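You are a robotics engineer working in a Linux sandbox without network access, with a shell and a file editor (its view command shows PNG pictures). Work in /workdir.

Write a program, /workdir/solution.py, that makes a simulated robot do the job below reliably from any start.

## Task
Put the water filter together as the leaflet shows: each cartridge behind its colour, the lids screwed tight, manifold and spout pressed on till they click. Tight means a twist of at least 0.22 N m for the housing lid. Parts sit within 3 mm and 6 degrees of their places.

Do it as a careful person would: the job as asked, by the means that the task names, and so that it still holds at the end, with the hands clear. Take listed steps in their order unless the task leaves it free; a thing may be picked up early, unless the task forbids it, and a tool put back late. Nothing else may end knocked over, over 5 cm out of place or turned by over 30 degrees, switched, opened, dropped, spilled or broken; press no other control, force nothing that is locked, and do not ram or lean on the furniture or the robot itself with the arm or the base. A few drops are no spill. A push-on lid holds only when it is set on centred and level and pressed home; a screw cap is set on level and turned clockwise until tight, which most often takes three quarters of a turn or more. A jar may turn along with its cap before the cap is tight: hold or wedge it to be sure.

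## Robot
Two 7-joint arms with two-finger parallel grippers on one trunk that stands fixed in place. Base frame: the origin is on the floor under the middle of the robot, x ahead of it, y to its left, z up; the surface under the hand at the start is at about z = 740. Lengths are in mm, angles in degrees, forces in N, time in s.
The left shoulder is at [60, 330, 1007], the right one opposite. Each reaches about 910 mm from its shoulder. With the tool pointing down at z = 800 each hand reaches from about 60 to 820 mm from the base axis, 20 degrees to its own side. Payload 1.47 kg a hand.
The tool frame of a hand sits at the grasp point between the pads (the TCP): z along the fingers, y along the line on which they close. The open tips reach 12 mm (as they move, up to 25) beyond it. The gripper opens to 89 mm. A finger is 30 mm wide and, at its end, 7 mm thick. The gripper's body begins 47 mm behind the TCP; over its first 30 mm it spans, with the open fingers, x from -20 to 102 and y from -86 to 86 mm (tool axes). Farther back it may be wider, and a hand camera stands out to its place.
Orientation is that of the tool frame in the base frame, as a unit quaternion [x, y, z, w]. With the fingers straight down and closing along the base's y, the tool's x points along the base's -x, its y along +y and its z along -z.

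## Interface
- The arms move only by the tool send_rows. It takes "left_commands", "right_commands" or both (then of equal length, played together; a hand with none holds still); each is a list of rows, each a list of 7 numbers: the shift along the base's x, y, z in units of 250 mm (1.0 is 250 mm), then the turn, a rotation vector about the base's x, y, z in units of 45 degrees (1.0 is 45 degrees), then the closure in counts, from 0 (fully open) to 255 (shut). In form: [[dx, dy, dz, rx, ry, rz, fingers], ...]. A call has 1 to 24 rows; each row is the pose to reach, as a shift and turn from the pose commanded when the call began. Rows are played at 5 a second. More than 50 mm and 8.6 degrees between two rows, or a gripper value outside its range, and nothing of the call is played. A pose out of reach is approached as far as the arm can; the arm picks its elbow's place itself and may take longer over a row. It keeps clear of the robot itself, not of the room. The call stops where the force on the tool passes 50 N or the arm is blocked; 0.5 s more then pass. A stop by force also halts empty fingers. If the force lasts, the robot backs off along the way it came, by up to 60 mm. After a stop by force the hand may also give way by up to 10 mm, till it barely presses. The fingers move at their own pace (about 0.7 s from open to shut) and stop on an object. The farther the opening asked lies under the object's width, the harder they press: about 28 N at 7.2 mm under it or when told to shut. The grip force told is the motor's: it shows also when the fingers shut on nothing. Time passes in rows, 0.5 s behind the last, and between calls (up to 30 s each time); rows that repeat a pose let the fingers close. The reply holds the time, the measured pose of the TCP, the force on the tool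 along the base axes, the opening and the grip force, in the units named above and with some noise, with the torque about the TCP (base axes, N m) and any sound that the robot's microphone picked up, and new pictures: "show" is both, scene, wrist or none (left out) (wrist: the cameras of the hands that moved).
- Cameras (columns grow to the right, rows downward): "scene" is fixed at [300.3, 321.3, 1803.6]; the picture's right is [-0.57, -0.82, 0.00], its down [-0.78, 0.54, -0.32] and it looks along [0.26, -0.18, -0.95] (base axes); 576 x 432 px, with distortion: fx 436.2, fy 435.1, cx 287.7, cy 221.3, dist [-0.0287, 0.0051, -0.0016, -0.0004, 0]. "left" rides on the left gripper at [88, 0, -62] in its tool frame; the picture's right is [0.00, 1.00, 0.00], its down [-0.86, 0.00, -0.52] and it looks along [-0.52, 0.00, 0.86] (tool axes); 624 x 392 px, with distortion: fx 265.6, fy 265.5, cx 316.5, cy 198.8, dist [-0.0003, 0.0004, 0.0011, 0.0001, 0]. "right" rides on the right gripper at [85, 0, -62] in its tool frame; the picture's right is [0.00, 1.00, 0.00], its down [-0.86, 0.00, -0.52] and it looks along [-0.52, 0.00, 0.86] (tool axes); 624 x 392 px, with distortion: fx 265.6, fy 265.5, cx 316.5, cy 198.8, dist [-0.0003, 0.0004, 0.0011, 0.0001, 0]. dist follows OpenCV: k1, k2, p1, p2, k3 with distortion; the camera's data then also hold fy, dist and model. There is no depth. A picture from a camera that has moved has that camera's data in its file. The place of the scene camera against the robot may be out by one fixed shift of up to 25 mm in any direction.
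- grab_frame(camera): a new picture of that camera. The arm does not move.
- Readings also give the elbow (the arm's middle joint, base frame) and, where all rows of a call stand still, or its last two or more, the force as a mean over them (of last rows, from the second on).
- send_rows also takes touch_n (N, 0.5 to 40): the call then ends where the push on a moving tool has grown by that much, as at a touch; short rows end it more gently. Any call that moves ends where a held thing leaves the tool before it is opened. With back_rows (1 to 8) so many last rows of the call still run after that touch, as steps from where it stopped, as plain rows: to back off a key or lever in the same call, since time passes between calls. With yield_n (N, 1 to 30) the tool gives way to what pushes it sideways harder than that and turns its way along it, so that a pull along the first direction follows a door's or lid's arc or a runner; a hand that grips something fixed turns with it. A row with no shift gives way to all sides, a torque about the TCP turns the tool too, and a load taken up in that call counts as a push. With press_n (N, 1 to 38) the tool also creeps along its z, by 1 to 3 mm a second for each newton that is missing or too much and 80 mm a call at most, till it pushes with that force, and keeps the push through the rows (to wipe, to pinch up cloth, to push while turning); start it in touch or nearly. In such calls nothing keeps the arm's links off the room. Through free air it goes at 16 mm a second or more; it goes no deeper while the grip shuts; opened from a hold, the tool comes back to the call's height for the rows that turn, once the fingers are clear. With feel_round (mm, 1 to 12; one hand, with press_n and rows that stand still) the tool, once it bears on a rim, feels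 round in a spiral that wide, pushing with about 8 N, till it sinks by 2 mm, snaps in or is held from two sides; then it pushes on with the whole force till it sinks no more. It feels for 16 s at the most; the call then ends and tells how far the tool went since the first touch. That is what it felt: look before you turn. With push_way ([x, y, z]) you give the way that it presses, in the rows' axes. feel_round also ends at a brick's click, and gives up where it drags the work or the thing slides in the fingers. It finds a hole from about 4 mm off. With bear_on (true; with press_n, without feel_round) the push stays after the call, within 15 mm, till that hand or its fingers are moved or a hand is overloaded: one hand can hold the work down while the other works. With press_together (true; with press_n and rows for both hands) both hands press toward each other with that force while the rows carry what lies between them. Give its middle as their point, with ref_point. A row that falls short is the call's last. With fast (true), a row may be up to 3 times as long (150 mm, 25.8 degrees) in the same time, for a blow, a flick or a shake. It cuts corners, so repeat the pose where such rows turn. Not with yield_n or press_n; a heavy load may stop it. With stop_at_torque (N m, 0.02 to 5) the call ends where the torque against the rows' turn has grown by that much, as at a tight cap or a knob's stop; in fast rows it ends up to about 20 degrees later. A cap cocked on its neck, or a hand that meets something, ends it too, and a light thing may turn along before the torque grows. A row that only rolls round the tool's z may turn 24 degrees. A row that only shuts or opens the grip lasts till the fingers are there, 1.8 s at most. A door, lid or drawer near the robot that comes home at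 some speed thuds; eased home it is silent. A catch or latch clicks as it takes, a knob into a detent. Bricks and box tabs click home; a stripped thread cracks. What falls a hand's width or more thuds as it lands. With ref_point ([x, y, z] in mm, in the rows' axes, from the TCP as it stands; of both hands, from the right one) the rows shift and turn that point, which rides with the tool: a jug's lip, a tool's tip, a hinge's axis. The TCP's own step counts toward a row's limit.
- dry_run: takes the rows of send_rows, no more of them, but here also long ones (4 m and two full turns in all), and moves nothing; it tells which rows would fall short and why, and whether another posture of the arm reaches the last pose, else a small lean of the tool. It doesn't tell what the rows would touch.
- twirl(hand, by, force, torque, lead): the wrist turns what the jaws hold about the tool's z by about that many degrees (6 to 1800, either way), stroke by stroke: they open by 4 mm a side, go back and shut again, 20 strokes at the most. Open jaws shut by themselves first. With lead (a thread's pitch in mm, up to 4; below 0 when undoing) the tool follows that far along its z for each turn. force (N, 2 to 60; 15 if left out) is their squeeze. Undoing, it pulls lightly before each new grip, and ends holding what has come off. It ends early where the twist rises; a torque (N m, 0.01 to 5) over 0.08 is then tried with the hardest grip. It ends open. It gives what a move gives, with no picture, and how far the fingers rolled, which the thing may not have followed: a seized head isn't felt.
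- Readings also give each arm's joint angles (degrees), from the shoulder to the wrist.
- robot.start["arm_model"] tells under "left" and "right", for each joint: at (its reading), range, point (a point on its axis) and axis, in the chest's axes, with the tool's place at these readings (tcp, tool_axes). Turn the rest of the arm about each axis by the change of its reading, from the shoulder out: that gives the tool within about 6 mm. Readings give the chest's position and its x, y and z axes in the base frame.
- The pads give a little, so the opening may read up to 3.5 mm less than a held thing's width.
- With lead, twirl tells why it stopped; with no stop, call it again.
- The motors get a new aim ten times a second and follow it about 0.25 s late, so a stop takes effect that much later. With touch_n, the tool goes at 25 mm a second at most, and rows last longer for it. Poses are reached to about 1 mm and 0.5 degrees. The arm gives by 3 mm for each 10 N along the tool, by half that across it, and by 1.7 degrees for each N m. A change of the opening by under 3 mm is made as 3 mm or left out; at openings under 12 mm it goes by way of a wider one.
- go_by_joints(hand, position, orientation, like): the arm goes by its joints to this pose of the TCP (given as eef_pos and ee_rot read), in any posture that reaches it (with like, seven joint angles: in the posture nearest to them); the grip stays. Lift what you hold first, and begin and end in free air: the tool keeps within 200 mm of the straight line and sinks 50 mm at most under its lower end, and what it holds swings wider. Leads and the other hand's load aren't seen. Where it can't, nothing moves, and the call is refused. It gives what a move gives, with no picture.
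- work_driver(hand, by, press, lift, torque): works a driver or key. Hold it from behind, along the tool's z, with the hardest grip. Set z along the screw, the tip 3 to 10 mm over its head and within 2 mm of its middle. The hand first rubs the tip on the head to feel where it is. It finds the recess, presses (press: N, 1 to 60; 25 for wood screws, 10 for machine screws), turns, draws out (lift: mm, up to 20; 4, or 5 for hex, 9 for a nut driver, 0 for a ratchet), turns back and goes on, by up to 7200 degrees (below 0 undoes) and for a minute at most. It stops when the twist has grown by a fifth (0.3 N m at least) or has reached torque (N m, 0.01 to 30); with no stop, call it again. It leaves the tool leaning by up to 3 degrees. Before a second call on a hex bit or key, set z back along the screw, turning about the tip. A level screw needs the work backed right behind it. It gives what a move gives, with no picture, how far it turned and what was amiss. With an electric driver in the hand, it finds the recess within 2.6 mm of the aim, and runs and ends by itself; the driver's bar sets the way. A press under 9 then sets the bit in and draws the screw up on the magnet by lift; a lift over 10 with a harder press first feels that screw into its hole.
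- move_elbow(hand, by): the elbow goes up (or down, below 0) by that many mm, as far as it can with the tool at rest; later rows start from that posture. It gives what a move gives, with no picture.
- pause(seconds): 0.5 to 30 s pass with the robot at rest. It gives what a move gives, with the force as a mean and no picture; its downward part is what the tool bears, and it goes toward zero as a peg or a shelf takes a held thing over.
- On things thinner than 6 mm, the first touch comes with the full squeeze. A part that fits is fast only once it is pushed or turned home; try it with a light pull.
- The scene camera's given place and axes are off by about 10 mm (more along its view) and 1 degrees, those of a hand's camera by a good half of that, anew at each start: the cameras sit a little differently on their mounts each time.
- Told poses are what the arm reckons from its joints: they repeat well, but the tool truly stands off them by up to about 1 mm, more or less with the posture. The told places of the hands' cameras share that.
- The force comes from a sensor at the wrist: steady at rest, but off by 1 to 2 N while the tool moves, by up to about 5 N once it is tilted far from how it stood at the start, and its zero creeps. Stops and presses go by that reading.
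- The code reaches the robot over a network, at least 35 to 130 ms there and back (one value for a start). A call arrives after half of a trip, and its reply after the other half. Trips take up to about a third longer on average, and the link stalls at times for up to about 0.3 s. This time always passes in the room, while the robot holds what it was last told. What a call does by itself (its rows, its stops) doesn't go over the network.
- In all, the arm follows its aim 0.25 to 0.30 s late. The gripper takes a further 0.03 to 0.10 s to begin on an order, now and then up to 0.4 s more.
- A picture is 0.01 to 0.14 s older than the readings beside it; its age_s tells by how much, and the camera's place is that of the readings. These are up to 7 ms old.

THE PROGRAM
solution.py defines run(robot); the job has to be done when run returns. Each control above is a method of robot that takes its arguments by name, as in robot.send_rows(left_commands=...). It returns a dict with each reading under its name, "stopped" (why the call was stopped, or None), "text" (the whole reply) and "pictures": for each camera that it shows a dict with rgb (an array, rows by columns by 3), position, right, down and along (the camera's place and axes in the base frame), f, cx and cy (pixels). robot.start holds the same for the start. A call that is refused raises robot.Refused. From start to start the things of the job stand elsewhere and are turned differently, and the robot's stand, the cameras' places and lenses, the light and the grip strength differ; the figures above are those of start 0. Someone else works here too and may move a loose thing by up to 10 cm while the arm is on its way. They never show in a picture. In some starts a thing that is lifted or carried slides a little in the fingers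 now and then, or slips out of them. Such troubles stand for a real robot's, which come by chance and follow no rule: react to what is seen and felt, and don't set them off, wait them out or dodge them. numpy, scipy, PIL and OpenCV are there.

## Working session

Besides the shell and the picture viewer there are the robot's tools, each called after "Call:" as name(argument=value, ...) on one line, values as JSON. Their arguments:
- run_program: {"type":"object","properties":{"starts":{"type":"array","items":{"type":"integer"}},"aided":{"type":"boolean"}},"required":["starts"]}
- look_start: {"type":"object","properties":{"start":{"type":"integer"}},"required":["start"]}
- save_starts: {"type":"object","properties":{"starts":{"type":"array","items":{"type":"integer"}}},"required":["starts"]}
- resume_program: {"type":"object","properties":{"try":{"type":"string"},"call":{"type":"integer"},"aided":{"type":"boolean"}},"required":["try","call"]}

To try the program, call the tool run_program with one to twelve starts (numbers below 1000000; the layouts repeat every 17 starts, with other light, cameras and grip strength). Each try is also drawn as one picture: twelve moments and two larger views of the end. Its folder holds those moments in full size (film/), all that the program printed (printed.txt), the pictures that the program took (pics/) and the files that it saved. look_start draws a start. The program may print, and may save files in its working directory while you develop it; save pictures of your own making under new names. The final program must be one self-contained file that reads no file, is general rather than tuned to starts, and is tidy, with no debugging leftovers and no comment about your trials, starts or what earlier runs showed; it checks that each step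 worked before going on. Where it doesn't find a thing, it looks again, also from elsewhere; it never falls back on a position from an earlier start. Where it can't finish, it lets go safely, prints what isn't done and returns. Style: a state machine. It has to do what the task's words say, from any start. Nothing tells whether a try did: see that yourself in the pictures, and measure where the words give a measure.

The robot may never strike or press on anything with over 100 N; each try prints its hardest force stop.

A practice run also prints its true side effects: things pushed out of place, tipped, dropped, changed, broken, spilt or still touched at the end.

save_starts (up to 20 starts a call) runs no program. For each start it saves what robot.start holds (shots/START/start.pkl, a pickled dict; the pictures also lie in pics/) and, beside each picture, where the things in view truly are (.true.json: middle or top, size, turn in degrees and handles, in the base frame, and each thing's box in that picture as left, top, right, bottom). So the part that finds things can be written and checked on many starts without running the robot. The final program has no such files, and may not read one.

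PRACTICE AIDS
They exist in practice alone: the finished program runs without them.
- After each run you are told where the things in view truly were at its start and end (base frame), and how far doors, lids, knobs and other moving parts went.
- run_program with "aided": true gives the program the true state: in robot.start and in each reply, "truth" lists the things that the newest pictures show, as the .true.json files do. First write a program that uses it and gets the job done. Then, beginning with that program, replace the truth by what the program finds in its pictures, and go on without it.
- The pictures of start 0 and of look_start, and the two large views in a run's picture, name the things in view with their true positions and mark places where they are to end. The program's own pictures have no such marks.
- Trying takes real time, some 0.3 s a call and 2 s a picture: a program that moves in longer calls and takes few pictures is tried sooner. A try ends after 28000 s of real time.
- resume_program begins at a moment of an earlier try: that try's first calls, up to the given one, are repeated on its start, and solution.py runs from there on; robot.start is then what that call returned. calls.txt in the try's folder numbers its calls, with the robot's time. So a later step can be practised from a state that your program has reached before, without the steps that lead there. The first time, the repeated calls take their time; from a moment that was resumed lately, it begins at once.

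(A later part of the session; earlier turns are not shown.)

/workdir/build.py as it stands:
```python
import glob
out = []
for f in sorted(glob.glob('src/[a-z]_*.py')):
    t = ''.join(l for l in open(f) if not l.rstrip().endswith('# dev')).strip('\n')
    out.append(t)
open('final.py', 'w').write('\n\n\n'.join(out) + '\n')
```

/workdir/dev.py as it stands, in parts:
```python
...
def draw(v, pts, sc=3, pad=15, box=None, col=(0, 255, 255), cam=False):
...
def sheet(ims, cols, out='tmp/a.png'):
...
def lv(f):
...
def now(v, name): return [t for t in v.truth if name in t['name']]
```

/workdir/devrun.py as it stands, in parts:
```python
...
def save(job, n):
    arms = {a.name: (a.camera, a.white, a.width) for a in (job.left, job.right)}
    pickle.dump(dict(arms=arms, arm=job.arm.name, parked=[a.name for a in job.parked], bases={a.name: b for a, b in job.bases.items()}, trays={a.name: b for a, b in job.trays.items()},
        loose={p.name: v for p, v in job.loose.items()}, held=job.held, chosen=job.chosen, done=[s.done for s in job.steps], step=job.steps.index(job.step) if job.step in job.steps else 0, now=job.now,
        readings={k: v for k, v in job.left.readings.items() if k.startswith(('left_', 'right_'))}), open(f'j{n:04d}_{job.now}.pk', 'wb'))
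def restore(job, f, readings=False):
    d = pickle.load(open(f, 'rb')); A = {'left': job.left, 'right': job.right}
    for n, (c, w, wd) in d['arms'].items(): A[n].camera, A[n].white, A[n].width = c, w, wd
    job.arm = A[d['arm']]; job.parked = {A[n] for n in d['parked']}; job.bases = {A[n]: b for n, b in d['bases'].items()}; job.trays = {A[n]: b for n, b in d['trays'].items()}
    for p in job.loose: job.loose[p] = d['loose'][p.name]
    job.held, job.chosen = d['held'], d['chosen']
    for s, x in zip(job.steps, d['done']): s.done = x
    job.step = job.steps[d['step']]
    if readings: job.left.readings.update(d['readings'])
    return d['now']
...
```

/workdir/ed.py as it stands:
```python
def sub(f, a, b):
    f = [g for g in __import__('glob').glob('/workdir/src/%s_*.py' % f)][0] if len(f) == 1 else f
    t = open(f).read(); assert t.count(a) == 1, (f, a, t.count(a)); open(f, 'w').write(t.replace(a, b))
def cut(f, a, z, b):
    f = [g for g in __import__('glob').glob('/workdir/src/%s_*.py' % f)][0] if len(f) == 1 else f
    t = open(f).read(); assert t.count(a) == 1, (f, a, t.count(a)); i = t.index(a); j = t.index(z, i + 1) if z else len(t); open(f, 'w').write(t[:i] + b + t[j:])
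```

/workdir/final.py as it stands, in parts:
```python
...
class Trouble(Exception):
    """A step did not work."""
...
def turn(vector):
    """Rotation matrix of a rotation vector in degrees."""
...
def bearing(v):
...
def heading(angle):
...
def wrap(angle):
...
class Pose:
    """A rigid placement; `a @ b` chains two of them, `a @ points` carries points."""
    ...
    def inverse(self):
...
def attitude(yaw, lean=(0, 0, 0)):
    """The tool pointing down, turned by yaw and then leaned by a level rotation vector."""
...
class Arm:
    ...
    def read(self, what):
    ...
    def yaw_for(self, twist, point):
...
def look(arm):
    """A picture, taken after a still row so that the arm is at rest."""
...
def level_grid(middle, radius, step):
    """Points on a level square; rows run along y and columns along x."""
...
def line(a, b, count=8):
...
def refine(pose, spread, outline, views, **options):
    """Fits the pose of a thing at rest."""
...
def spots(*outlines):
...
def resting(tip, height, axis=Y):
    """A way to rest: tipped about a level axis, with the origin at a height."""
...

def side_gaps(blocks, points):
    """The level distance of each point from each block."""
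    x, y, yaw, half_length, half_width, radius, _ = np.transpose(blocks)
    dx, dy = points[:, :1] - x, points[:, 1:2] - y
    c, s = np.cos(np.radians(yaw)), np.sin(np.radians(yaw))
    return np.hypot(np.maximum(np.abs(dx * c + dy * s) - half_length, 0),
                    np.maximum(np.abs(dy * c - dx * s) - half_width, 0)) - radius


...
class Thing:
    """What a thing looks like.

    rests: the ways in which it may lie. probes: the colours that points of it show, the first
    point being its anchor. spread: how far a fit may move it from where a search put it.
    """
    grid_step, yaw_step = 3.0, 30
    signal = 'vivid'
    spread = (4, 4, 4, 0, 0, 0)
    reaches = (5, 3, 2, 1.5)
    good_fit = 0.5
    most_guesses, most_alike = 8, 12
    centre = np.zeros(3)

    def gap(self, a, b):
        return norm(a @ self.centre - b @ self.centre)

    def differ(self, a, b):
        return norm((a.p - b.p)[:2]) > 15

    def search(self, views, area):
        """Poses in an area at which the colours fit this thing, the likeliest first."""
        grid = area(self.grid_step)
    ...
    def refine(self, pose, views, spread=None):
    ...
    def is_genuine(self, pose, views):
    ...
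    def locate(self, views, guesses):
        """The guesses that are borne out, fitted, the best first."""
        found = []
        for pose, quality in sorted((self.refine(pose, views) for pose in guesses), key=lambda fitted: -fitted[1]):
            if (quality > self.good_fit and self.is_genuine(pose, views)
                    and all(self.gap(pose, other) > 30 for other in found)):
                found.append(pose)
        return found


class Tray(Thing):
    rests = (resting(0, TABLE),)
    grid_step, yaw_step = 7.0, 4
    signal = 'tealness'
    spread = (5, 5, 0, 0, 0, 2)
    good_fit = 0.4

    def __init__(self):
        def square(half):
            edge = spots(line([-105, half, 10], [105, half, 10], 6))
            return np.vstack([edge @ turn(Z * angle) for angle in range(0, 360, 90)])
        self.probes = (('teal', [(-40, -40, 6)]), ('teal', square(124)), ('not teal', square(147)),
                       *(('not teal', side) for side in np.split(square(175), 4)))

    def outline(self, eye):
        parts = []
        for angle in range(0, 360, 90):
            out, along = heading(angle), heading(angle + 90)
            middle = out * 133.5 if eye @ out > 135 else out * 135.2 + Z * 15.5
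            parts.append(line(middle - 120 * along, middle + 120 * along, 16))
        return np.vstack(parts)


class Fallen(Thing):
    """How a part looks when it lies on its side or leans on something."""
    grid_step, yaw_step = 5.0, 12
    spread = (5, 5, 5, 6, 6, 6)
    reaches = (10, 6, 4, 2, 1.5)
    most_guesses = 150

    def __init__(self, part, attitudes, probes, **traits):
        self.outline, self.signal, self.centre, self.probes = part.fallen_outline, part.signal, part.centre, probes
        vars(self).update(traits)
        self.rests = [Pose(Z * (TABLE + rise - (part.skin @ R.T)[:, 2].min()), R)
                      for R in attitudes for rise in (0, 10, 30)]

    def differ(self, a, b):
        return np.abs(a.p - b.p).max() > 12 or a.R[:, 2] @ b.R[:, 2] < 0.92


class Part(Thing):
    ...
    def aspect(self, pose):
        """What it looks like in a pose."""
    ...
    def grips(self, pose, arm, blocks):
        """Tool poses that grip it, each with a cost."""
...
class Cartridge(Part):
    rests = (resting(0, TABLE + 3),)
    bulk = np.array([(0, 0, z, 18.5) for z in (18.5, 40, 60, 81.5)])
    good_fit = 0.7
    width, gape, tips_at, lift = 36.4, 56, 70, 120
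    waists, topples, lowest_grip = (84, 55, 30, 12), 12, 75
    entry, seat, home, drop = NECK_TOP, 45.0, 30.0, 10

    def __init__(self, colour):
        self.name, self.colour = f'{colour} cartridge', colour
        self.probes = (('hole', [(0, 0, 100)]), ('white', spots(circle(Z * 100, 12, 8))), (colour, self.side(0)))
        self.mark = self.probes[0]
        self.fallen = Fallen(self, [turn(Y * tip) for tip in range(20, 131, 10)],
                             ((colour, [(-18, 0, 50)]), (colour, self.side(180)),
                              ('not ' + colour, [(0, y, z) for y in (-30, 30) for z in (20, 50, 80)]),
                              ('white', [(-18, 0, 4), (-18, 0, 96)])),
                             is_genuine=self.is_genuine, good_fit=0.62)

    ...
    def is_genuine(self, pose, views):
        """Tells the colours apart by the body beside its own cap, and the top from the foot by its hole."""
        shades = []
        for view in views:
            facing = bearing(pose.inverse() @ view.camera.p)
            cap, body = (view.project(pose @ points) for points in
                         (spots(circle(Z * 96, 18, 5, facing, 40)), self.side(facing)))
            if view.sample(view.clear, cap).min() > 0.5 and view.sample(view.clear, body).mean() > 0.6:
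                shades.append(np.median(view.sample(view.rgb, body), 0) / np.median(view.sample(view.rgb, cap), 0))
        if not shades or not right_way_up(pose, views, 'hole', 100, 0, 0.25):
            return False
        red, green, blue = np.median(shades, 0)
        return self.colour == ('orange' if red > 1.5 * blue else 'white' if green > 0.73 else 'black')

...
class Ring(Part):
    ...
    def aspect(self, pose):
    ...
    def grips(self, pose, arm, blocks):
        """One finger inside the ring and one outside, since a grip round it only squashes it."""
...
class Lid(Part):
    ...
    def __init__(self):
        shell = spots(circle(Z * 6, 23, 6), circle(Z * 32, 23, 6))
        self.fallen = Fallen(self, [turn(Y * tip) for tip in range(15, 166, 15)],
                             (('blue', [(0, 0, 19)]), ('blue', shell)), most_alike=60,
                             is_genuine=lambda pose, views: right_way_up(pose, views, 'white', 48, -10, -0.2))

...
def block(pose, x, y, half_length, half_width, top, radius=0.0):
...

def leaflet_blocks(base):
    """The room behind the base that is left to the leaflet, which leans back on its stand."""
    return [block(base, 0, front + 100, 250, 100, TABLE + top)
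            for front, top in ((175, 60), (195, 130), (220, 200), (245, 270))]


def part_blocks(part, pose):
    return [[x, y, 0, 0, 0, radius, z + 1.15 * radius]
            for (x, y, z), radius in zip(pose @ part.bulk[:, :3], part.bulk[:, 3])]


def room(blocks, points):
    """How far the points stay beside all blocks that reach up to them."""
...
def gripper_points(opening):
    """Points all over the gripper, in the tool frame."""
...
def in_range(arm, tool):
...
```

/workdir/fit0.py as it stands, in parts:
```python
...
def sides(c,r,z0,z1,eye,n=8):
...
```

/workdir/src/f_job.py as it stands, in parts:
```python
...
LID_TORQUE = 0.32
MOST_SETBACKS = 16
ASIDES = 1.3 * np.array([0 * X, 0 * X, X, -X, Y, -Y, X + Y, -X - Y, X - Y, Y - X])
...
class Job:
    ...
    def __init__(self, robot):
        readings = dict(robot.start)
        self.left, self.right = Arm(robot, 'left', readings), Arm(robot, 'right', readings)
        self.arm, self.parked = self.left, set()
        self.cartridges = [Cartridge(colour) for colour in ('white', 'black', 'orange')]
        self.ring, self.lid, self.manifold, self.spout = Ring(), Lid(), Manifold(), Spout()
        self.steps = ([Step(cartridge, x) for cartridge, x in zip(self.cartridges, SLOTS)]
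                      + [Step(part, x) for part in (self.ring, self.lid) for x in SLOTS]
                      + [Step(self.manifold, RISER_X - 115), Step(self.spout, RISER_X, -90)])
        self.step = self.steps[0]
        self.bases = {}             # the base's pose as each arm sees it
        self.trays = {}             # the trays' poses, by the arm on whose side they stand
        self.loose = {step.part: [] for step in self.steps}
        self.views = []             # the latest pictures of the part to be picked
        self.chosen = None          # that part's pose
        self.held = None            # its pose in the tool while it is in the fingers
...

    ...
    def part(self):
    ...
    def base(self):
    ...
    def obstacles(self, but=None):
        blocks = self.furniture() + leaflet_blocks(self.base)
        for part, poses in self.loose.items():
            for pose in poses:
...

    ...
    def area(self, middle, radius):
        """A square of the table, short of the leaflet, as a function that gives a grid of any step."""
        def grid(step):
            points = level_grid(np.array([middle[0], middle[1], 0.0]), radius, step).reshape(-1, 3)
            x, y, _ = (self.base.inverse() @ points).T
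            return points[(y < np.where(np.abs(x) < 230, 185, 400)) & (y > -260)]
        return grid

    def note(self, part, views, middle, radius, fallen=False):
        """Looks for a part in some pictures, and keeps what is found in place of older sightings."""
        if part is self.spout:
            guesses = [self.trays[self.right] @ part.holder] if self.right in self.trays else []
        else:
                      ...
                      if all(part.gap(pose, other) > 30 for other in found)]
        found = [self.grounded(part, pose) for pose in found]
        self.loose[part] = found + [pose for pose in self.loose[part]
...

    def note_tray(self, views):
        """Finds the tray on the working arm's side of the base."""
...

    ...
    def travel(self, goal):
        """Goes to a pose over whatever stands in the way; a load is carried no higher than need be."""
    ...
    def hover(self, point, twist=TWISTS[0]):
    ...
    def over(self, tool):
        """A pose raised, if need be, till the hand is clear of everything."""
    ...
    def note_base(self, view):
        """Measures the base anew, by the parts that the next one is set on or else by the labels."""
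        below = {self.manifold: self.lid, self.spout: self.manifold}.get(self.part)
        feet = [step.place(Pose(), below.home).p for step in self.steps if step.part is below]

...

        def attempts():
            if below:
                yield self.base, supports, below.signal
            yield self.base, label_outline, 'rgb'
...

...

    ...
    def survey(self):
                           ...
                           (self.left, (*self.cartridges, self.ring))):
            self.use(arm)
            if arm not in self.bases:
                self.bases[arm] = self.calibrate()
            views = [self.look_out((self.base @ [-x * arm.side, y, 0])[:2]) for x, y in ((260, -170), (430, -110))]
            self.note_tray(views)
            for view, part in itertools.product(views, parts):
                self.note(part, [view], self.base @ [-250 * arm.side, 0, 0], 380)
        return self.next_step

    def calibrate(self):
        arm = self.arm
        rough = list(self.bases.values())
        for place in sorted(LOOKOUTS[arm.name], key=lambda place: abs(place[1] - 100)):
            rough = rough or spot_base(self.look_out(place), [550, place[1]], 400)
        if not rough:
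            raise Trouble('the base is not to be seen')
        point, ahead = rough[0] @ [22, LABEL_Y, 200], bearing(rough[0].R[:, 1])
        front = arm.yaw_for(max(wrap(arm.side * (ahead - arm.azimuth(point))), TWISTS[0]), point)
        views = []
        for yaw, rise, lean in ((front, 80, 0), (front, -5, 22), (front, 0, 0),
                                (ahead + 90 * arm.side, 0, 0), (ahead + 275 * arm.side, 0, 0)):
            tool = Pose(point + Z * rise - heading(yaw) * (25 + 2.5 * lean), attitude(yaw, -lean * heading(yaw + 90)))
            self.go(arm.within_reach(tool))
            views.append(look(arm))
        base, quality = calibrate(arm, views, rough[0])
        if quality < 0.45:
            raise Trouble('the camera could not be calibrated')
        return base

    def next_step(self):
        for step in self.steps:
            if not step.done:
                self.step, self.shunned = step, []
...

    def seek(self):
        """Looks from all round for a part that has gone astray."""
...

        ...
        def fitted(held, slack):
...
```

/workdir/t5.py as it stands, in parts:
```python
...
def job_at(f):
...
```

View /workdir/tmp/a.png

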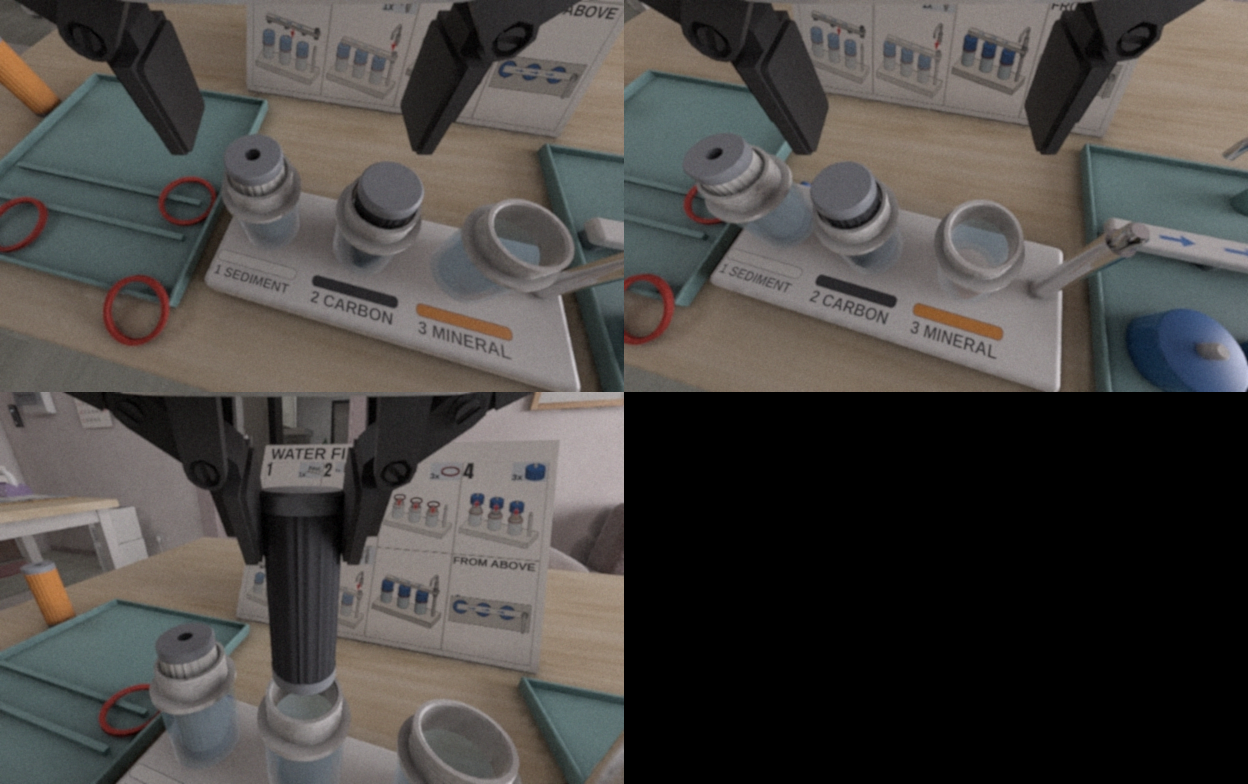

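```bash
cd /workdir && cat > t13.py <<'E'
from dev import *
import t5
S=set()
for f in sorted(glob.glob('runs/038_start7/v02[23]*_seek*')+glob.glob('runs/038_start7/v02[89]*_sweep*')):
    for t in now(lv(f),'ring'): S.add((tuple(t['centre']),t['tilt']))
print(S)
def im(f): return np.ascontiguousarray(lv(f).raw[::-1,::-1,::-1])
g=lambda p,k=0: sorted(glob.glob('runs/038_'+p))[k]
sheet([im(g('start7/v02[23]*_seek*')),im(g('start10/v00[67]*_find*')),im(g('start2/v01[23]*_find*')),im(g('start9/v04[01]*_find*')),im(g('start3/v01[78]*_find*')),im(g('start1/v02*_seek*'))],3)
E
python t13.py; sed -n '/^#5[5-9]. .*housing 3/,/^#622 /p' runs/038_start9/log.txt | cut -c1-150 | head -30
```

```text
{((724.0, 355.0, 757.0), 31), ((585.0, 59.0, 837.0), 0), ((124.0, 159.0, 48.0), 180), ((588.0, 143.0, 837.0), 0)}
#568 1489s find [orange cartridge on housing 3]
   left [535.  550.3 746. ] err [0.  0.3 0. ] tilt 0.0/0
#572 1496s pick [orange cartridge on housing 3]
   #582 send_rows stopped: stopped in row 3 (left hand): the held thing left the tool; the commanded pose is now the measured one 
   TROUBLE it slipped out of the fingers left [535.  549.5 958.9] 0.0
   > orange cartridge on housing 3: it slipped out of the fingers
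#582 1509s recover [orange cartridge on housing 3]
#584 1513s seek [orange cartridge on housing 3]
   loose [([535.0, 548.0, 746.0], 0, 'err [0.  0.8 0. ] tilt 0.0/0')]
#592 1528s find [orange cartridge on housing 3]
   left [534.9 548.  746. ] err [-0.1  1.   0. ] tilt 0.0/0
#597 1541s pick [orange cartridge on housing 3]
   #607 send_rows stopped: stopped in row 3 (left hand): the held thing left the tool; the commanded pose is now the measured one 
   TROUBLE it slipped out of the fingers left [534.1 548.4 959.6] 0.0
   > orange cartridge on housing 3: it slipped out of the fingers
#607 1555s recover [orange cartridge on housing 3]
#609 1558s seek [orange cartridge on housing 3]
   loose [([534.0, 547.0, 746.0], 0, 'err [0.3 0.  0. ] tilt 0.0/0')]
#617 1574s find [orange cartridge on housing 3]
   left [534.2 547.4 746. ] err [0.2 0.4 0. ] tilt 0.0/0
#622 1588s pick [orange cartridge on housing 3]
```

View /workdir/tmp/a.png

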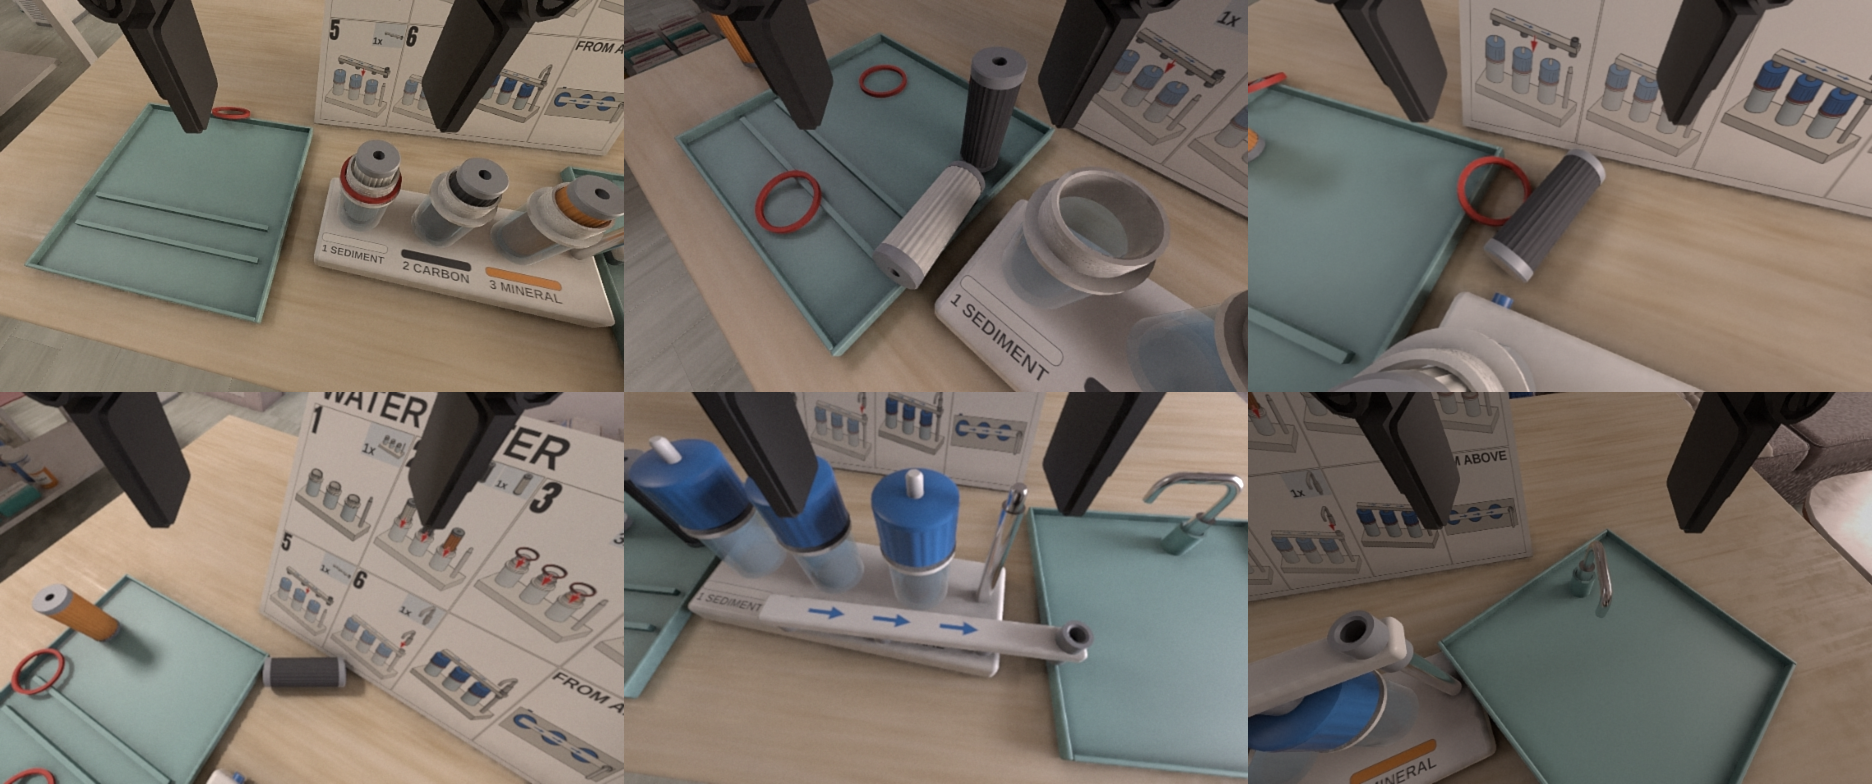

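```bash
cd /workdir && cat > t13.py <<'E'
from dev import *
import t5
C=['038_start10/j0074_pick','038_start2/j0132_pick','038_start9/j0412_pick','037_start16/j0475_pick','038_start3/j0187_pick']
for c in C:
  j=t5.job_at(f'runs/{c}.pk'); p=j.chosen; j.loose[j.part]=[p]; part=j.part
  print(c,(j.base.inverse()@p@part.centre).round(),(j.base.R.T@p.R[:,2]).round(1))
  for leaf in (0,1):
    B=np.array(j.obstacles(but=p)); 
    if leaf: B=np.array([b for b in B if b[3]!=250])
    for gape in (56,46) if isinstance(part,Cartridge) else (35,30):
      part.gape=gape; out=[]
      for a in (j.left,j.right):
        G=list(part.grips(p,a,B)); out.append((len(G),sorted([round(room(B,t@gripper_points(gape)),1) for t,c in G if in_range(a,t)])[-2:]))
      print('  ',leaf,gape,out)
E
python t13.py
```

```text
038_start10/j0074_pick [-183.  -11.   31.] [ 0.1 -1.   0.1]
   0 56 [(70, [0.0, 0.0]), (70, [])]
   0 46 [(104, [0.0, 1.4]), (104, [0.0, 1.4])]
   1 56 [(70, [0.0, 0.0]), (70, [])]
   1 46 [(104, [0.0, 1.4]), (104, [0.0, 1.4])]
038_start2/j0132_pick [-116.  120.   19.] [0.3 1.  0. ]
   0 56 [(66, [0.0, 0.0]), (66, [0.0, 0.0])]
   0 46 [(78, [0.0, 0.0]), (78, [0.0, 0.0])]
   1 56 [(96, [15.1, 17.3]), (96, [4.2, 4.2])]
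   1 46 [(104, [15.7, 17.0]), (104, [4.2, 6.8])]
038_start9/j0412_pick [-115.  183.   17.] [-0.9 -0.5 -0. ]
   0 56 [(0, []), (0, [])]
   0 46 [(0, []), (0, [])]
   1 56 [(120, [50.0, 50.0]), (120, [])]
   1 46 [(108, [50.0, 50.0]), (108, [])]
037_start16/j0475_pick [138. 159.  18.] [ 0.3 -1.  -0. ]
   0 56 [(12, [0.0, 0.0]), (12, [0.0, 0.0])]
   0 46 [(2, []), (2, [])]
   1 56 [(78, [21.2, 21.2]), (78, [21.1, 21.2])]
   1 46 [(72, [21.8, 21.8]), (72, [21.8, 21.8])]
038_start3/j0187_pick [ 74. -44.  34.] [ 0. -0.  1.]
   0 35 [(214, [19.0, 19.0]), (110, [14.5, 14.5])]
   0 30 [(204, [20.5, 20.5]), (106, [16.7, 16.7])]
   1 35 [(214, [19.0, 19.0]), (110, [14.5, 14.5])]
   1 30 [(204, [20.5, 20.5]), (106, [16.7, 16.7])]
```

```bash
cd /workdir && cat > t13.py <<'E'
from dev import *
import t5
j=t5.job_at('runs/038_start3/j0187_pick.pk'); print([(q.p.round(),round(q.tilt)) for q in j.loose[j.part]])
ims=[]
for d,ks in (('038_start2',(0,1,2,5,6,7)),):
  fs=sorted(glob.glob(f'runs/{d}/v*survey*')); print(len(fs))
  t=[t for f in fs for t in now(lv(f),'leaflet')][0]; L=Pose([*t['centre'][:2],740],turn(Z*t['yaw']))@Pose([0,-96.5,0]); j=t5.job_at(sorted(glob.glob(f'runs/{d}/j*'))[1])
  for k in ks:
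    v=lv(fs[k]); v.arm.camera=(j.left if v.arm.name=='left' else j.right).camera
    P=L@np.vstack([line([-210,0,0],[210,0,0],20)]+[line([x,0,0],[x,96,265],12) for x in(-210,210)])[:,:3]
    ims.append(draw(v,P,sc=1,box=(0,0,624,392)))
sheet(ims,3)
E
python t13.py
```

```text
[(array([761., 516., 743.]), 0), (array([635., 632., 744.]), 0), (array([503., 583., 751.]), 5)]
15
```

View /workdir/tmp/a.png

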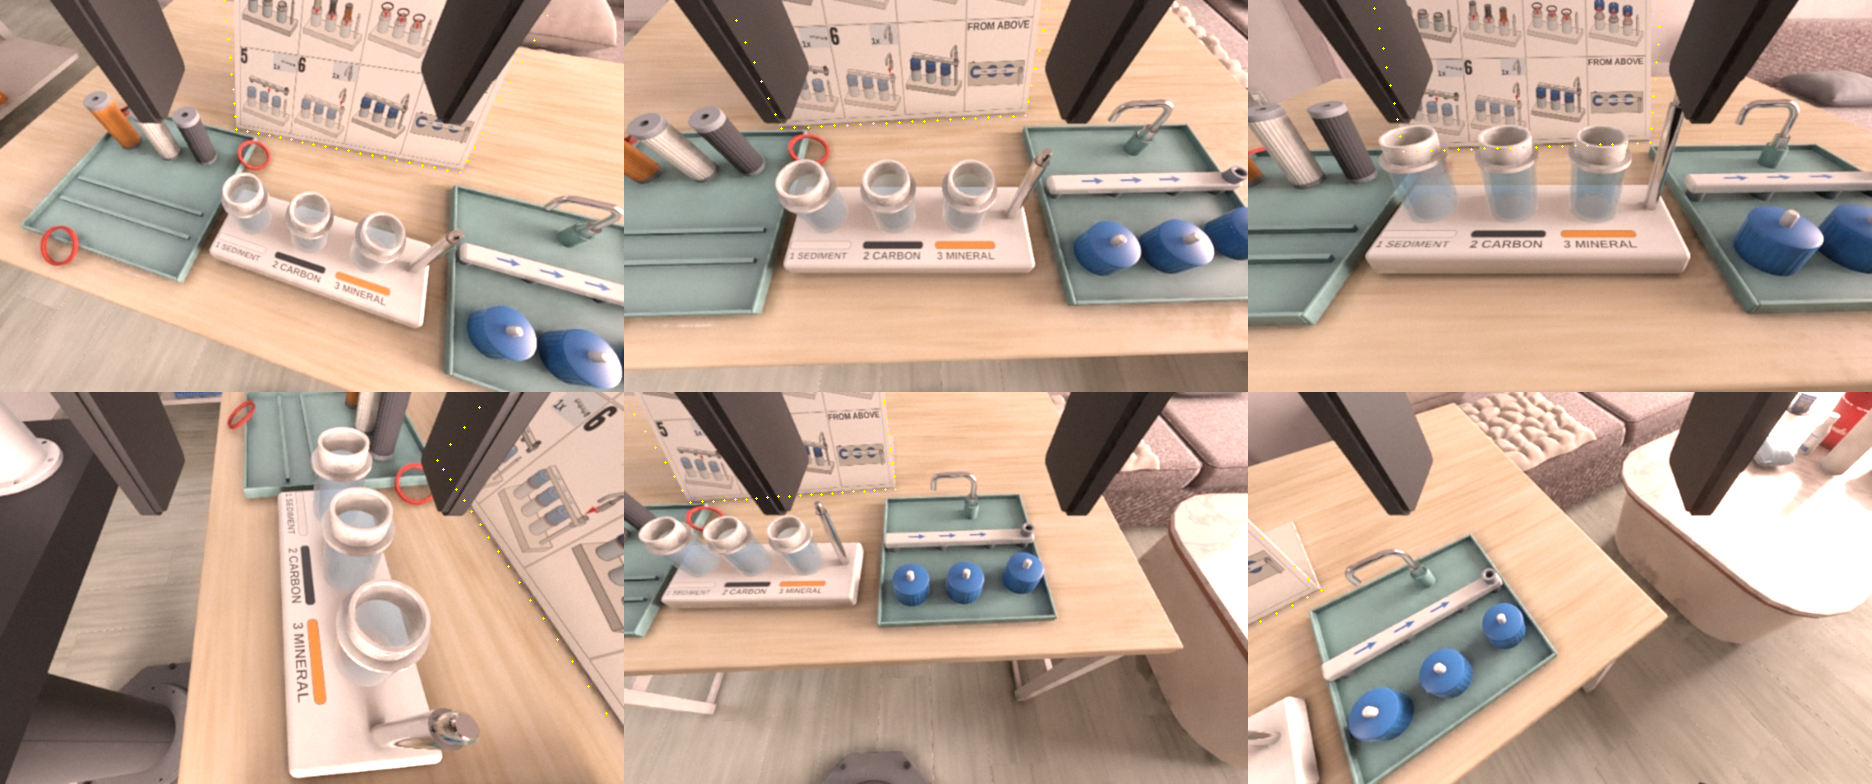

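```bash
cd /workdir && python - <<'E'
from ed import *
sub('d',"class Fallen(Thing):",'''class Leaflet(Thing):
    """Its origin is in the middle of its foot, from where it leans back along y."""
    rests = (resting(0, TABLE),)
    grid_step, yaw_step = 6.0, 2
    spread = (6, 6, 0, 0, 0, 2)
    rise = np.array([0, 0.34, 0.94])
    probes = (('white', [8 * rise]), ('white', spots(line(8 * rise - 200 * X, 8 * rise + 200 * X, 20))),
              ('not white', spots(line([-200, -8, 0], [200, -8, 0], 20))),
              ('white', spots(line(204 * X, 204 * X + 90 * rise), line(-204 * X, -204 * X + 90 * rise))))

    def outline(self, eye):
        return np.vstack([line(-200 * X, 200 * X, 30),
                          *(line(x * X + 5 * self.rise, x * X + 120 * self.rise) for x in (-210, 210))])


class Fallen(Thing):''')
sub('devrun.py',"step=job.steps.index(job.step) if job.step in job.steps else 0,","step=job.steps.index(job.step) if job.step in job.steps else 0, stepid=str(job.step), leaflet=job.leaflet, dones={str(s): s.done for s in job.steps},")
sub('devrun.py',"""    job.step = job.steps[d['step']]
""","""    job.step = job.steps[d['step']] if d['step'] < len(job.steps) else job.steps[0]; job.leaflet = d.get('leaflet')
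    if 'dones' in d:
        for s in job.steps: s.done = d['dones'].get(str(s), False)
        job.step = ([s for s in job.steps if str(s) == d['stepid']] + [job.step])[0]
""")
E
cat > t14.py <<'E'
from dev import *
import t5
Lf=Leaflet()
for d in sorted(glob.glob('runs/038_*')+glob.glob('runs/035_start[18][36]')+glob.glob('runs/035_start8')+glob.glob('runs/037_start4')+glob.glob('runs/033_start15')):
  fs=sorted(glob.glob(f'{d}/v*survey*')); j=t5.job_at(sorted(glob.glob(f'{d}/j*'))[1]); V=[lv(f) for f in fs]
  T=[t for v in V for t in now(v,'leaflet')]
  L=Pose([*T[0]['centre'][:2],740],turn(Z*T[0]['yaw']))@Pose([0,-96.5,0]) if T else None
  out=[]
  for a in (j.right,j.left):
    vs=[v for v in V if v.arm.name==a.name][-7:-2]
    for v in vs: v.arm=a
    t=time.time(); mid=(j.base@[0,200,0])*[1,1,0]
    G=Lf.search(vs,lambda s: level_grid(mid,90,s).reshape(-1,3)); F=Lf.locate(vs,G)
    out.append(((L.inverse()@F[0].p).round()[:2].tolist(),round(wrap(bearing(F[0].R[:,0])-bearing(L.R[:,0]))),round(float(Lf.refine(F[0],vs)[1]),2),len(F)) if F and L else (len(G),len(F)))
  print(d,(j.base.inverse()@L.p).round()[:2] if L else None,out,round(time.time()-t,1))
E
python t14.py
```

```text
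runs/033_start15 [-37. 198.] [([66.0, 7.0], 0, 0.75, 4), ([-6.0, 6.0], 0, 0.69, 3)] 1.2
runs/035_start13 [ 33. 232.] [([-108.0, 8.0], 0, 0.58, 3), ([-128.0, 7.0], 0, 0.68, 3)] 0.8
runs/035_start16 [-15. 221.] [([85.0, 6.0], 0, 0.59, 2), ([-0.0, 6.0], 0, 0.58, 3)] 1.0
runs/035_start8 [  4. 241.] [([-6.0, 5.0], 0, 0.71, 3), ([7.0, 7.0], 0, 0.7, 4)] 0.8
runs/037_start4 [-21. 156.] [([75.0, 5.0], 1, 0.62, 4), ([25.0, 5.0], 0, 0.69, 3)] 1.6
runs/038_start0 [ -9. 219.] [([84.0, 5.0], 0, 0.71, 3), ([23.0, 6.0], 0, 0.71, 4)] 1.0
runs/038_start1 [  9. 177.] [([2.0, 6.0], 0, 0.71, 3), ([-36.0, 6.0], 0, 0.59, 4)] 1.5
runs/038_start10 [ 35. 171.] [([-53.0, 5.0], 0, 0.67, 4), ([-34.0, 5.0], 0, 0.66, 4)] 3.1
runs/038_start11 [-27. 198.] [([108.0, 6.0], 0, 0.51, 1), ([-1.0, 6.0], 0, 0.54, 3)] 1.1
runs/038_start12 [ 17. 192.] [([40.0, 6.0], 0, 0.65, 3), ([23.0, 6.0], -1, 0.67, 4)] 2.3
runs/038_start14 [ 27. 185.] [([2.0, 6.0], 0, 0.73, 5), ([-46.0, 7.0], 1, 0.82, 4)] 1.2
runs/038_start2 [-20. 199.] [([87.0, 7.0], 0, 0.6, 3), ([36.0, 6.0], 0, 0.71, 4)] 1.6
runs/038_start3 [-43. 199.] [([110.0, 6.0], 1, 0.59, 2), ([23.0, 4.0], 1, 0.6, 3)] 1.5
runs/038_start5 [  8. 203.] [([38.0, 6.0], 0, 0.63, 5), ([-31.0, 6.0], 0, 0.65, 5)] 1.2
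runs/038_start6 [-36. 218.] [([-10.0, 6.0], 0, 0.71, 4), ([63.0, 5.0], 0, 0.75, 4)] 1.1
runs/038_start7 [ 20. 172.] [([-7.0, 5.0], 0, 0.59, 1), ([-0.0, 6.0], 0, 0.76, 3)] 1.6
runs/038_start9 [-12. 215.] [([28.0, 7.0], 0, 0.76, 4), ([3.0, 7.0], 0, 0.66, 3)] 1.1
```

```bash
cd /workdir && python - <<'E'
from ed import *
cut('d',"class Leaflet(Thing):","class Fallen(Thing):",'''class Leaflet(Thing):
    """Its origin is on the line of its foot, from where it leans back along y."""
    rests = (resting(0, TABLE),)
    yaw_step = 1
    spread = (4, 4, 0, 0, 0, 1)
    foot = line(-170 * X, 170 * X, 40)
    probes = (('white', [(0, 2, 6)]), ('white', foot[:, :3] + (0, 2, 6)), ('not white', foot[:, :3] - 8 * Y))

    def outline(self, eye):
        return self.foot


''')
cut('e',"def leaflet_blocks(base):","def part_blocks",'''def leaflet_blocks(leaflet):
    return [block(leaflet, 0, 96 + 0.36 * (top - 30), 270, 100, TABLE + top) for top in range(30, 271, 30)]


''')
sub('f',"leaflet_blocks(self.base)","leaflet_blocks(self.leaflet or self.base @ Pose(160 * Y))")
sub('f',"""        self.trays = {}  ""","""        self.leaflet = None         # its pose
        self.trays = {}  """)
sub('f',"""            x, y, _ = (self.base.inverse() @ points).T
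            return points[(y < np.where(np.abs(x) < 230, 185, 400)) & (y > -260)]
""","""            x, y, _ = (self.leaflet.inverse() @ points).T
            return points[(y < np.where(np.abs(x) < 240, 0, 200)) & (y > -480)]
""")
sub('f',"""            raise Trouble('the camera could not be calibrated')
""","""            raise Trouble('the camera could not be calibrated')
        behind = (base @ (np.arange(110, 300, 3)[:, None] * Y)) * [1, 1, 0]
        leaflet = Leaflet()
        found = leaflet.locate(views, leaflet.search(views, lambda _: behind))
        self.leaflet = found[0] if found else self.leaflet or base @ Pose(160 * Y)
""")
sub('f',"leaflet_blocks(self.leaflet or self.base @ Pose(160 * Y))","leaflet_blocks(self.leaflet)")
sub('f',"        self.leaflet = None         # its pose\n","        self.leaflet = None         # where the room that is left to the leaflet begins\n")
sub('devrun.py',"job.leaflet = d.get('leaflet')","job.leaflet = d.get('leaflet') or (job.bases and job.base @ Pose(195 * Y))")
sub('t14.py',"G=Lf.search(vs,lambda s: level_grid(mid,90,s).reshape(-1,3))","G=Lf.search(vs,lambda s: (j.base @ (np.arange(110, 300, 3)[:, None] * Y)) * [1, 1, 0])")
E
python t14.py | cut -c1-120
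```

```text
runs/033_start15 [-37. 198.] [([37.0, 7.0], 0, 0.8, 1), ([37.0, 6.0], 0, 0.73, 1)] 0.7
runs/035_start13 [ 33. 232.] [([-35.0, 8.0], 0, 0.59, 1), ([-35.0, 7.0], 0, 0.65, 1)] 0.5
runs/035_start16 [-15. 221.] [([15.0, 7.0], 0, 0.59, 1), ([15.0, 6.0], 0, 0.58, 1)] 0.5
runs/035_start8 [  4. 241.] [([-4.0, 5.0], 0, 0.81, 1), ([-3.0, 7.0], 0, 0.72, 1)] 0.5
runs/037_start4 [-21. 156.] [([22.0, 4.0], 1, 0.68, 1), ([22.0, 5.0], 0, 0.72, 1)] 0.7
runs/038_start0 [ -9. 219.] [([9.0, 5.0], 0, 0.74, 1), ([9.0, 6.0], 0, 0.73, 1)] 0.5
runs/038_start1 [  9. 177.] [([-11.0, 6.0], 0, 0.69, 1), ([-10.0, 6.0], 0, 0.63, 1)] 0.5
runs/038_start10 [ 35. 171.] [([-35.0, 5.0], 0, 0.66, 1), ([-35.0, 5.0], 0, 0.72, 1)] 0.6
runs/038_start11 [-27. 198.] [([28.0, 6.0], 0, 0.53, 1), ([29.0, 6.0], 0, 0.52, 1)] 0.6
runs/038_start12 [ 17. 192.] [([-17.0, 6.0], 0, 0.66, 1), ([-17.0, 6.0], -1, 0.69, 1)] 0.7
runs/038_start14 [ 27. 185.] [([-28.0, 6.0], 0, 0.73, 1), ([-29.0, 7.0], 0, 0.84, 1)] 0.5
runs/038_start2 [-20. 199.] [([20.0, 6.0], 0, 0.62, 1), ([20.0, 6.0], 0, 0.7, 1)] 0.6
runs/038_start3 [-43. 199.] [([43.0, 5.0], 1, 0.64, 1), ([43.0, 5.0], 1, 0.61, 1)] 0.8
runs/038_start5 [  8. 203.] [([-9.0, 6.0], 0, 0.68, 1), ([-9.0, 6.0], 0, 0.71, 1)] 0.5
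runs/038_start6 [-36. 218.] [([36.0, 6.0], 0, 0.71, 1), ([36.0, 6.0], 0, 0.77, 1)] 0.5
runs/038_start7 [ 20. 172.] [([-20.0, 5.0], 0, 0.65, 1), ([-20.0, 6.0], 0, 0.79, 1)] 0.7
runs/038_start9 [-12. 215.] [([11.0, 7.0], 0, 0.82, 1), ([11.0, 7.0], 0, 0.65, 1)] 0.8
```

```bash
cd /workdir && python - <<'E'
from ed import *
sub('d',"    spread = (4, 4, 0, 0, 0, 1)\n    foot","    spread = (4, 4, 0, 0, 0, 1)\n    good_fit = 0.35\n    foot")
cut('d',"        found = []\n        for pose, quality in sorted","class Tray",'''        fits = sorted((self.refine(pose, views) for pose in guesses), key=lambda fitted: -fitted[1])
        found = []
        for pose in [pose @ twin for pose, quality in fits if quality > self.good_fit for twin in self.twins]:
            if all(self.gap(pose, other) > 30 for other in found) and self.is_genuine(pose, views):
                found.append(pose)
        return found


''')
sub('d',"    centre = np.zeros(3)\n","    centre = np.zeros(3)\n    twins = (Pose(),)\n")
sub('d',"""point being its anchor. spread: how far a fit may move it from where a search put it.
""","""point being its anchor. spread: how far a fit may move it from where a search put it.
    twins: the poses, in its own frame, in which its outline is much the same.
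""")
sub('d',"is_genuine=self.is_genuine, good_fit=0.62)","is_genuine=self.is_genuine, good_fit=0.62, twins=end_for_end(100))")
sub('d',"""most_alike=60,
""","""most_alike=60, twins=end_for_end(38),
""")
sub('d',"def side_gaps(","""def end_for_end(length):
    return Pose(), Pose(Z * length, turn(X * 180))


def side_gaps(""")
sub('d',"'hole', 100, 0, 0.25)","'hole', 100, 0, 0.3)")
cut('f',"        if part is self.spout:\n            guesses","        found = [self.grounded",'''        area = self.area(middle, radius)
        guesses = self.holder_poses(fallen) if part is self.spout else part.search(views, area)
        found = part.locate(views, guesses)
        if fallen:
            found += [pose for pose in part.fallen.locate(views, part.fallen.search(views, area))
                      if all(part.gap(pose, other) > 30 for other in found)]
            del found[1 + sum(step.part is part for step in self.steps):]
''')
sub('f',"    def note_tray(self, views):",'''    def holder_poses(self, fallen):
        """How the spout may stand in its holder, into which it may also have fallen back."""
        if self.right not in self.trays:
            return []
        turns = itertools.product((0, 12), range(0, 360, 10)) if fallen else [(0, 0)]
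        return [self.trays[self.right] @ self.spout.holder @ Pose(Z * z, turn(Z * yaw)) for z, yaw in turns]

    def note_tray(self, views):''')
cut('f',"        self.use(arm)\n        arm.width, part = FULLY_OPEN, self.part","    def seek(self):",'''        self.use(arm)
        arm.width, part = FULLY_OPEN, self.part
        self.loose[part].remove(pose)
        self.views = []
        upright = part.aspect(pose) is part
        for k, tool in enumerate(self.close_looks(pose), 1):
            self.travel(self.over(tool, part_blocks(part, pose)))
            self.views.append(look(arm))
            last = k == len(CLOSE_LOOKS)
            if last or upright and k >= part.looks:
                for new in self.note(part, self.views, pose @ part.centre, 140, fallen=last):
                    if part.gap(new, pose) < 30:
                        self.chosen = new
                        return self.find if upright and part.aspect(new) is not part else self.pick
        raise Trouble('it is not where it was seen')

    def close_looks(self, pose):
        """Tool poses from which to see the part; a fallen one is seen from both ends and both sides."""
        arm, part = self.arm, self.part
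        top = np.array([*(pose @ part.centre)[:2], max(block[6] for block in part_blocks(part, pose))])
        if part.aspect(pose) is part:
            return [self.hover(top + Z * rise, twist + 7 * (self.step.setbacks % 4)) for rise, twist in CLOSE_LOOKS]
        first = arm.twist(Pose(top, attitude(bearing(pose.R[:, 2])))) % 90
        return [self.hover(top + Z * 110 - 70 * heading(arm.yaw_for(twist, top)), twist)
                for twist in np.clip(first + 90 * np.arange(4), *TWISTS)]

''')
sub('f',"self.over(tool, part_blocks(part, pose))","self.over(tool)")
sub('f',"""        below = {self.manifold: self.lid, self.spout: self.manifold}.get(self.part)
""","""        below = {self.manifold: self.lid, self.spout: self.manifold}.get(self.part)
""")
sub('f',"            if below:\n","            if feet:\n")
E
cat > t13.py <<'E'
from dev import *
import t5
C=['038_start10/j0074_pick','038_start2/j0132_pick','038_start9/j0412_pick','037_start16/j0475_pick','038_start3/j0187_pick']
for c,(y,a) in zip(C,((177,0),(205,4),(221,-4),(227,0),(205,-2))):
  j=t5.job_at(f'runs/{c}.pk'); p=j.chosen; j.leaflet=j.base@Pose(y*Y,turn(Z*a))
  if '3/' in c: j.step=j.steps[9]
  part=j.part; print(c,[(q.p.round(),round(q.tilt)) for q in j.loose[part]])
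  j.loose[part]=[p]
  B=np.array(j.obstacles(but=p)); 
  for gape in (56,46) if isinstance(part,Cartridge) else (35,30):
      part.gape=gape; out=[]
      for a in (j.left,j.right):
        G=list(part.grips(p,a,B)); out.append((len(G),sorted([round(room(B,t@gripper_points(gape)),1) for t,c in G if in_range(a,t)])[-2:]))
      print('  ',gape,out)
E
python t13.py
```

```text
038_start10/j0074_pick [(array([507., 399., 764.]), 82)]
   56 [(70, [0.0, 0.0]), (70, [])]
   46 [(104, [0.0, 1.4]), (104, [0.0, 1.4])]
038_start2/j0132_pick [(array([577., 182., 758.]), 90)]
   56 [(96, [4.2, 4.2]), (96, [4.2, 4.2])]
   46 [(104, [4.2, 6.8]), (104, [4.2, 6.8])]
038_start9/j0412_pick []
   56 [(64, [7.7, 8.4]), (64, [])]
   46 [(52, [11.2, 11.8]), (52, [])]
037_start16/j0475_pick []
   56 [(78, [3.4, 3.8]), (78, [3.3, 3.8])]
   46 [(72, [4.7, 5.0]), (72, [4.2, 4.3])]
038_start3/j0187_pick [(array([522.,  87., 774.]), 2)]
   35 [(18, [-9.6, -9.6]), (18, [-9.6, -9.6])]
   30 [(18, [-8.9, -8.9]), (18, [-8.9, -8.9])]
```

```bash
cd /workdir && python - <<'E'
from ed import *
sub('d',"36.4, 56, 70, 120","36.4, 50, 70, 120")
import re
t=open('devrun.py').read()
t=re.sub(r"    if drop == 'mix': .*", "    if drop == 'mix': skip, drop = [((3,4,5,6,7,8,9,10),(0,1,2)), ((3,4,5,6,7,8,9,10),(0,1,2)), ((0,1,2,3,4,5,9,10),(6,7,8)), ((0,1,2,3,4,5),(10,)), ((0,1,2,3,4,5),(10,))][int(rng.integers(5))]",t)
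t=t.replace("MOST_SETBACKS","MOST_SETBACKS")
open('devrun.py','w').write(t)
E
python build.py; python -c "import final"
```

```text
(no output)
```

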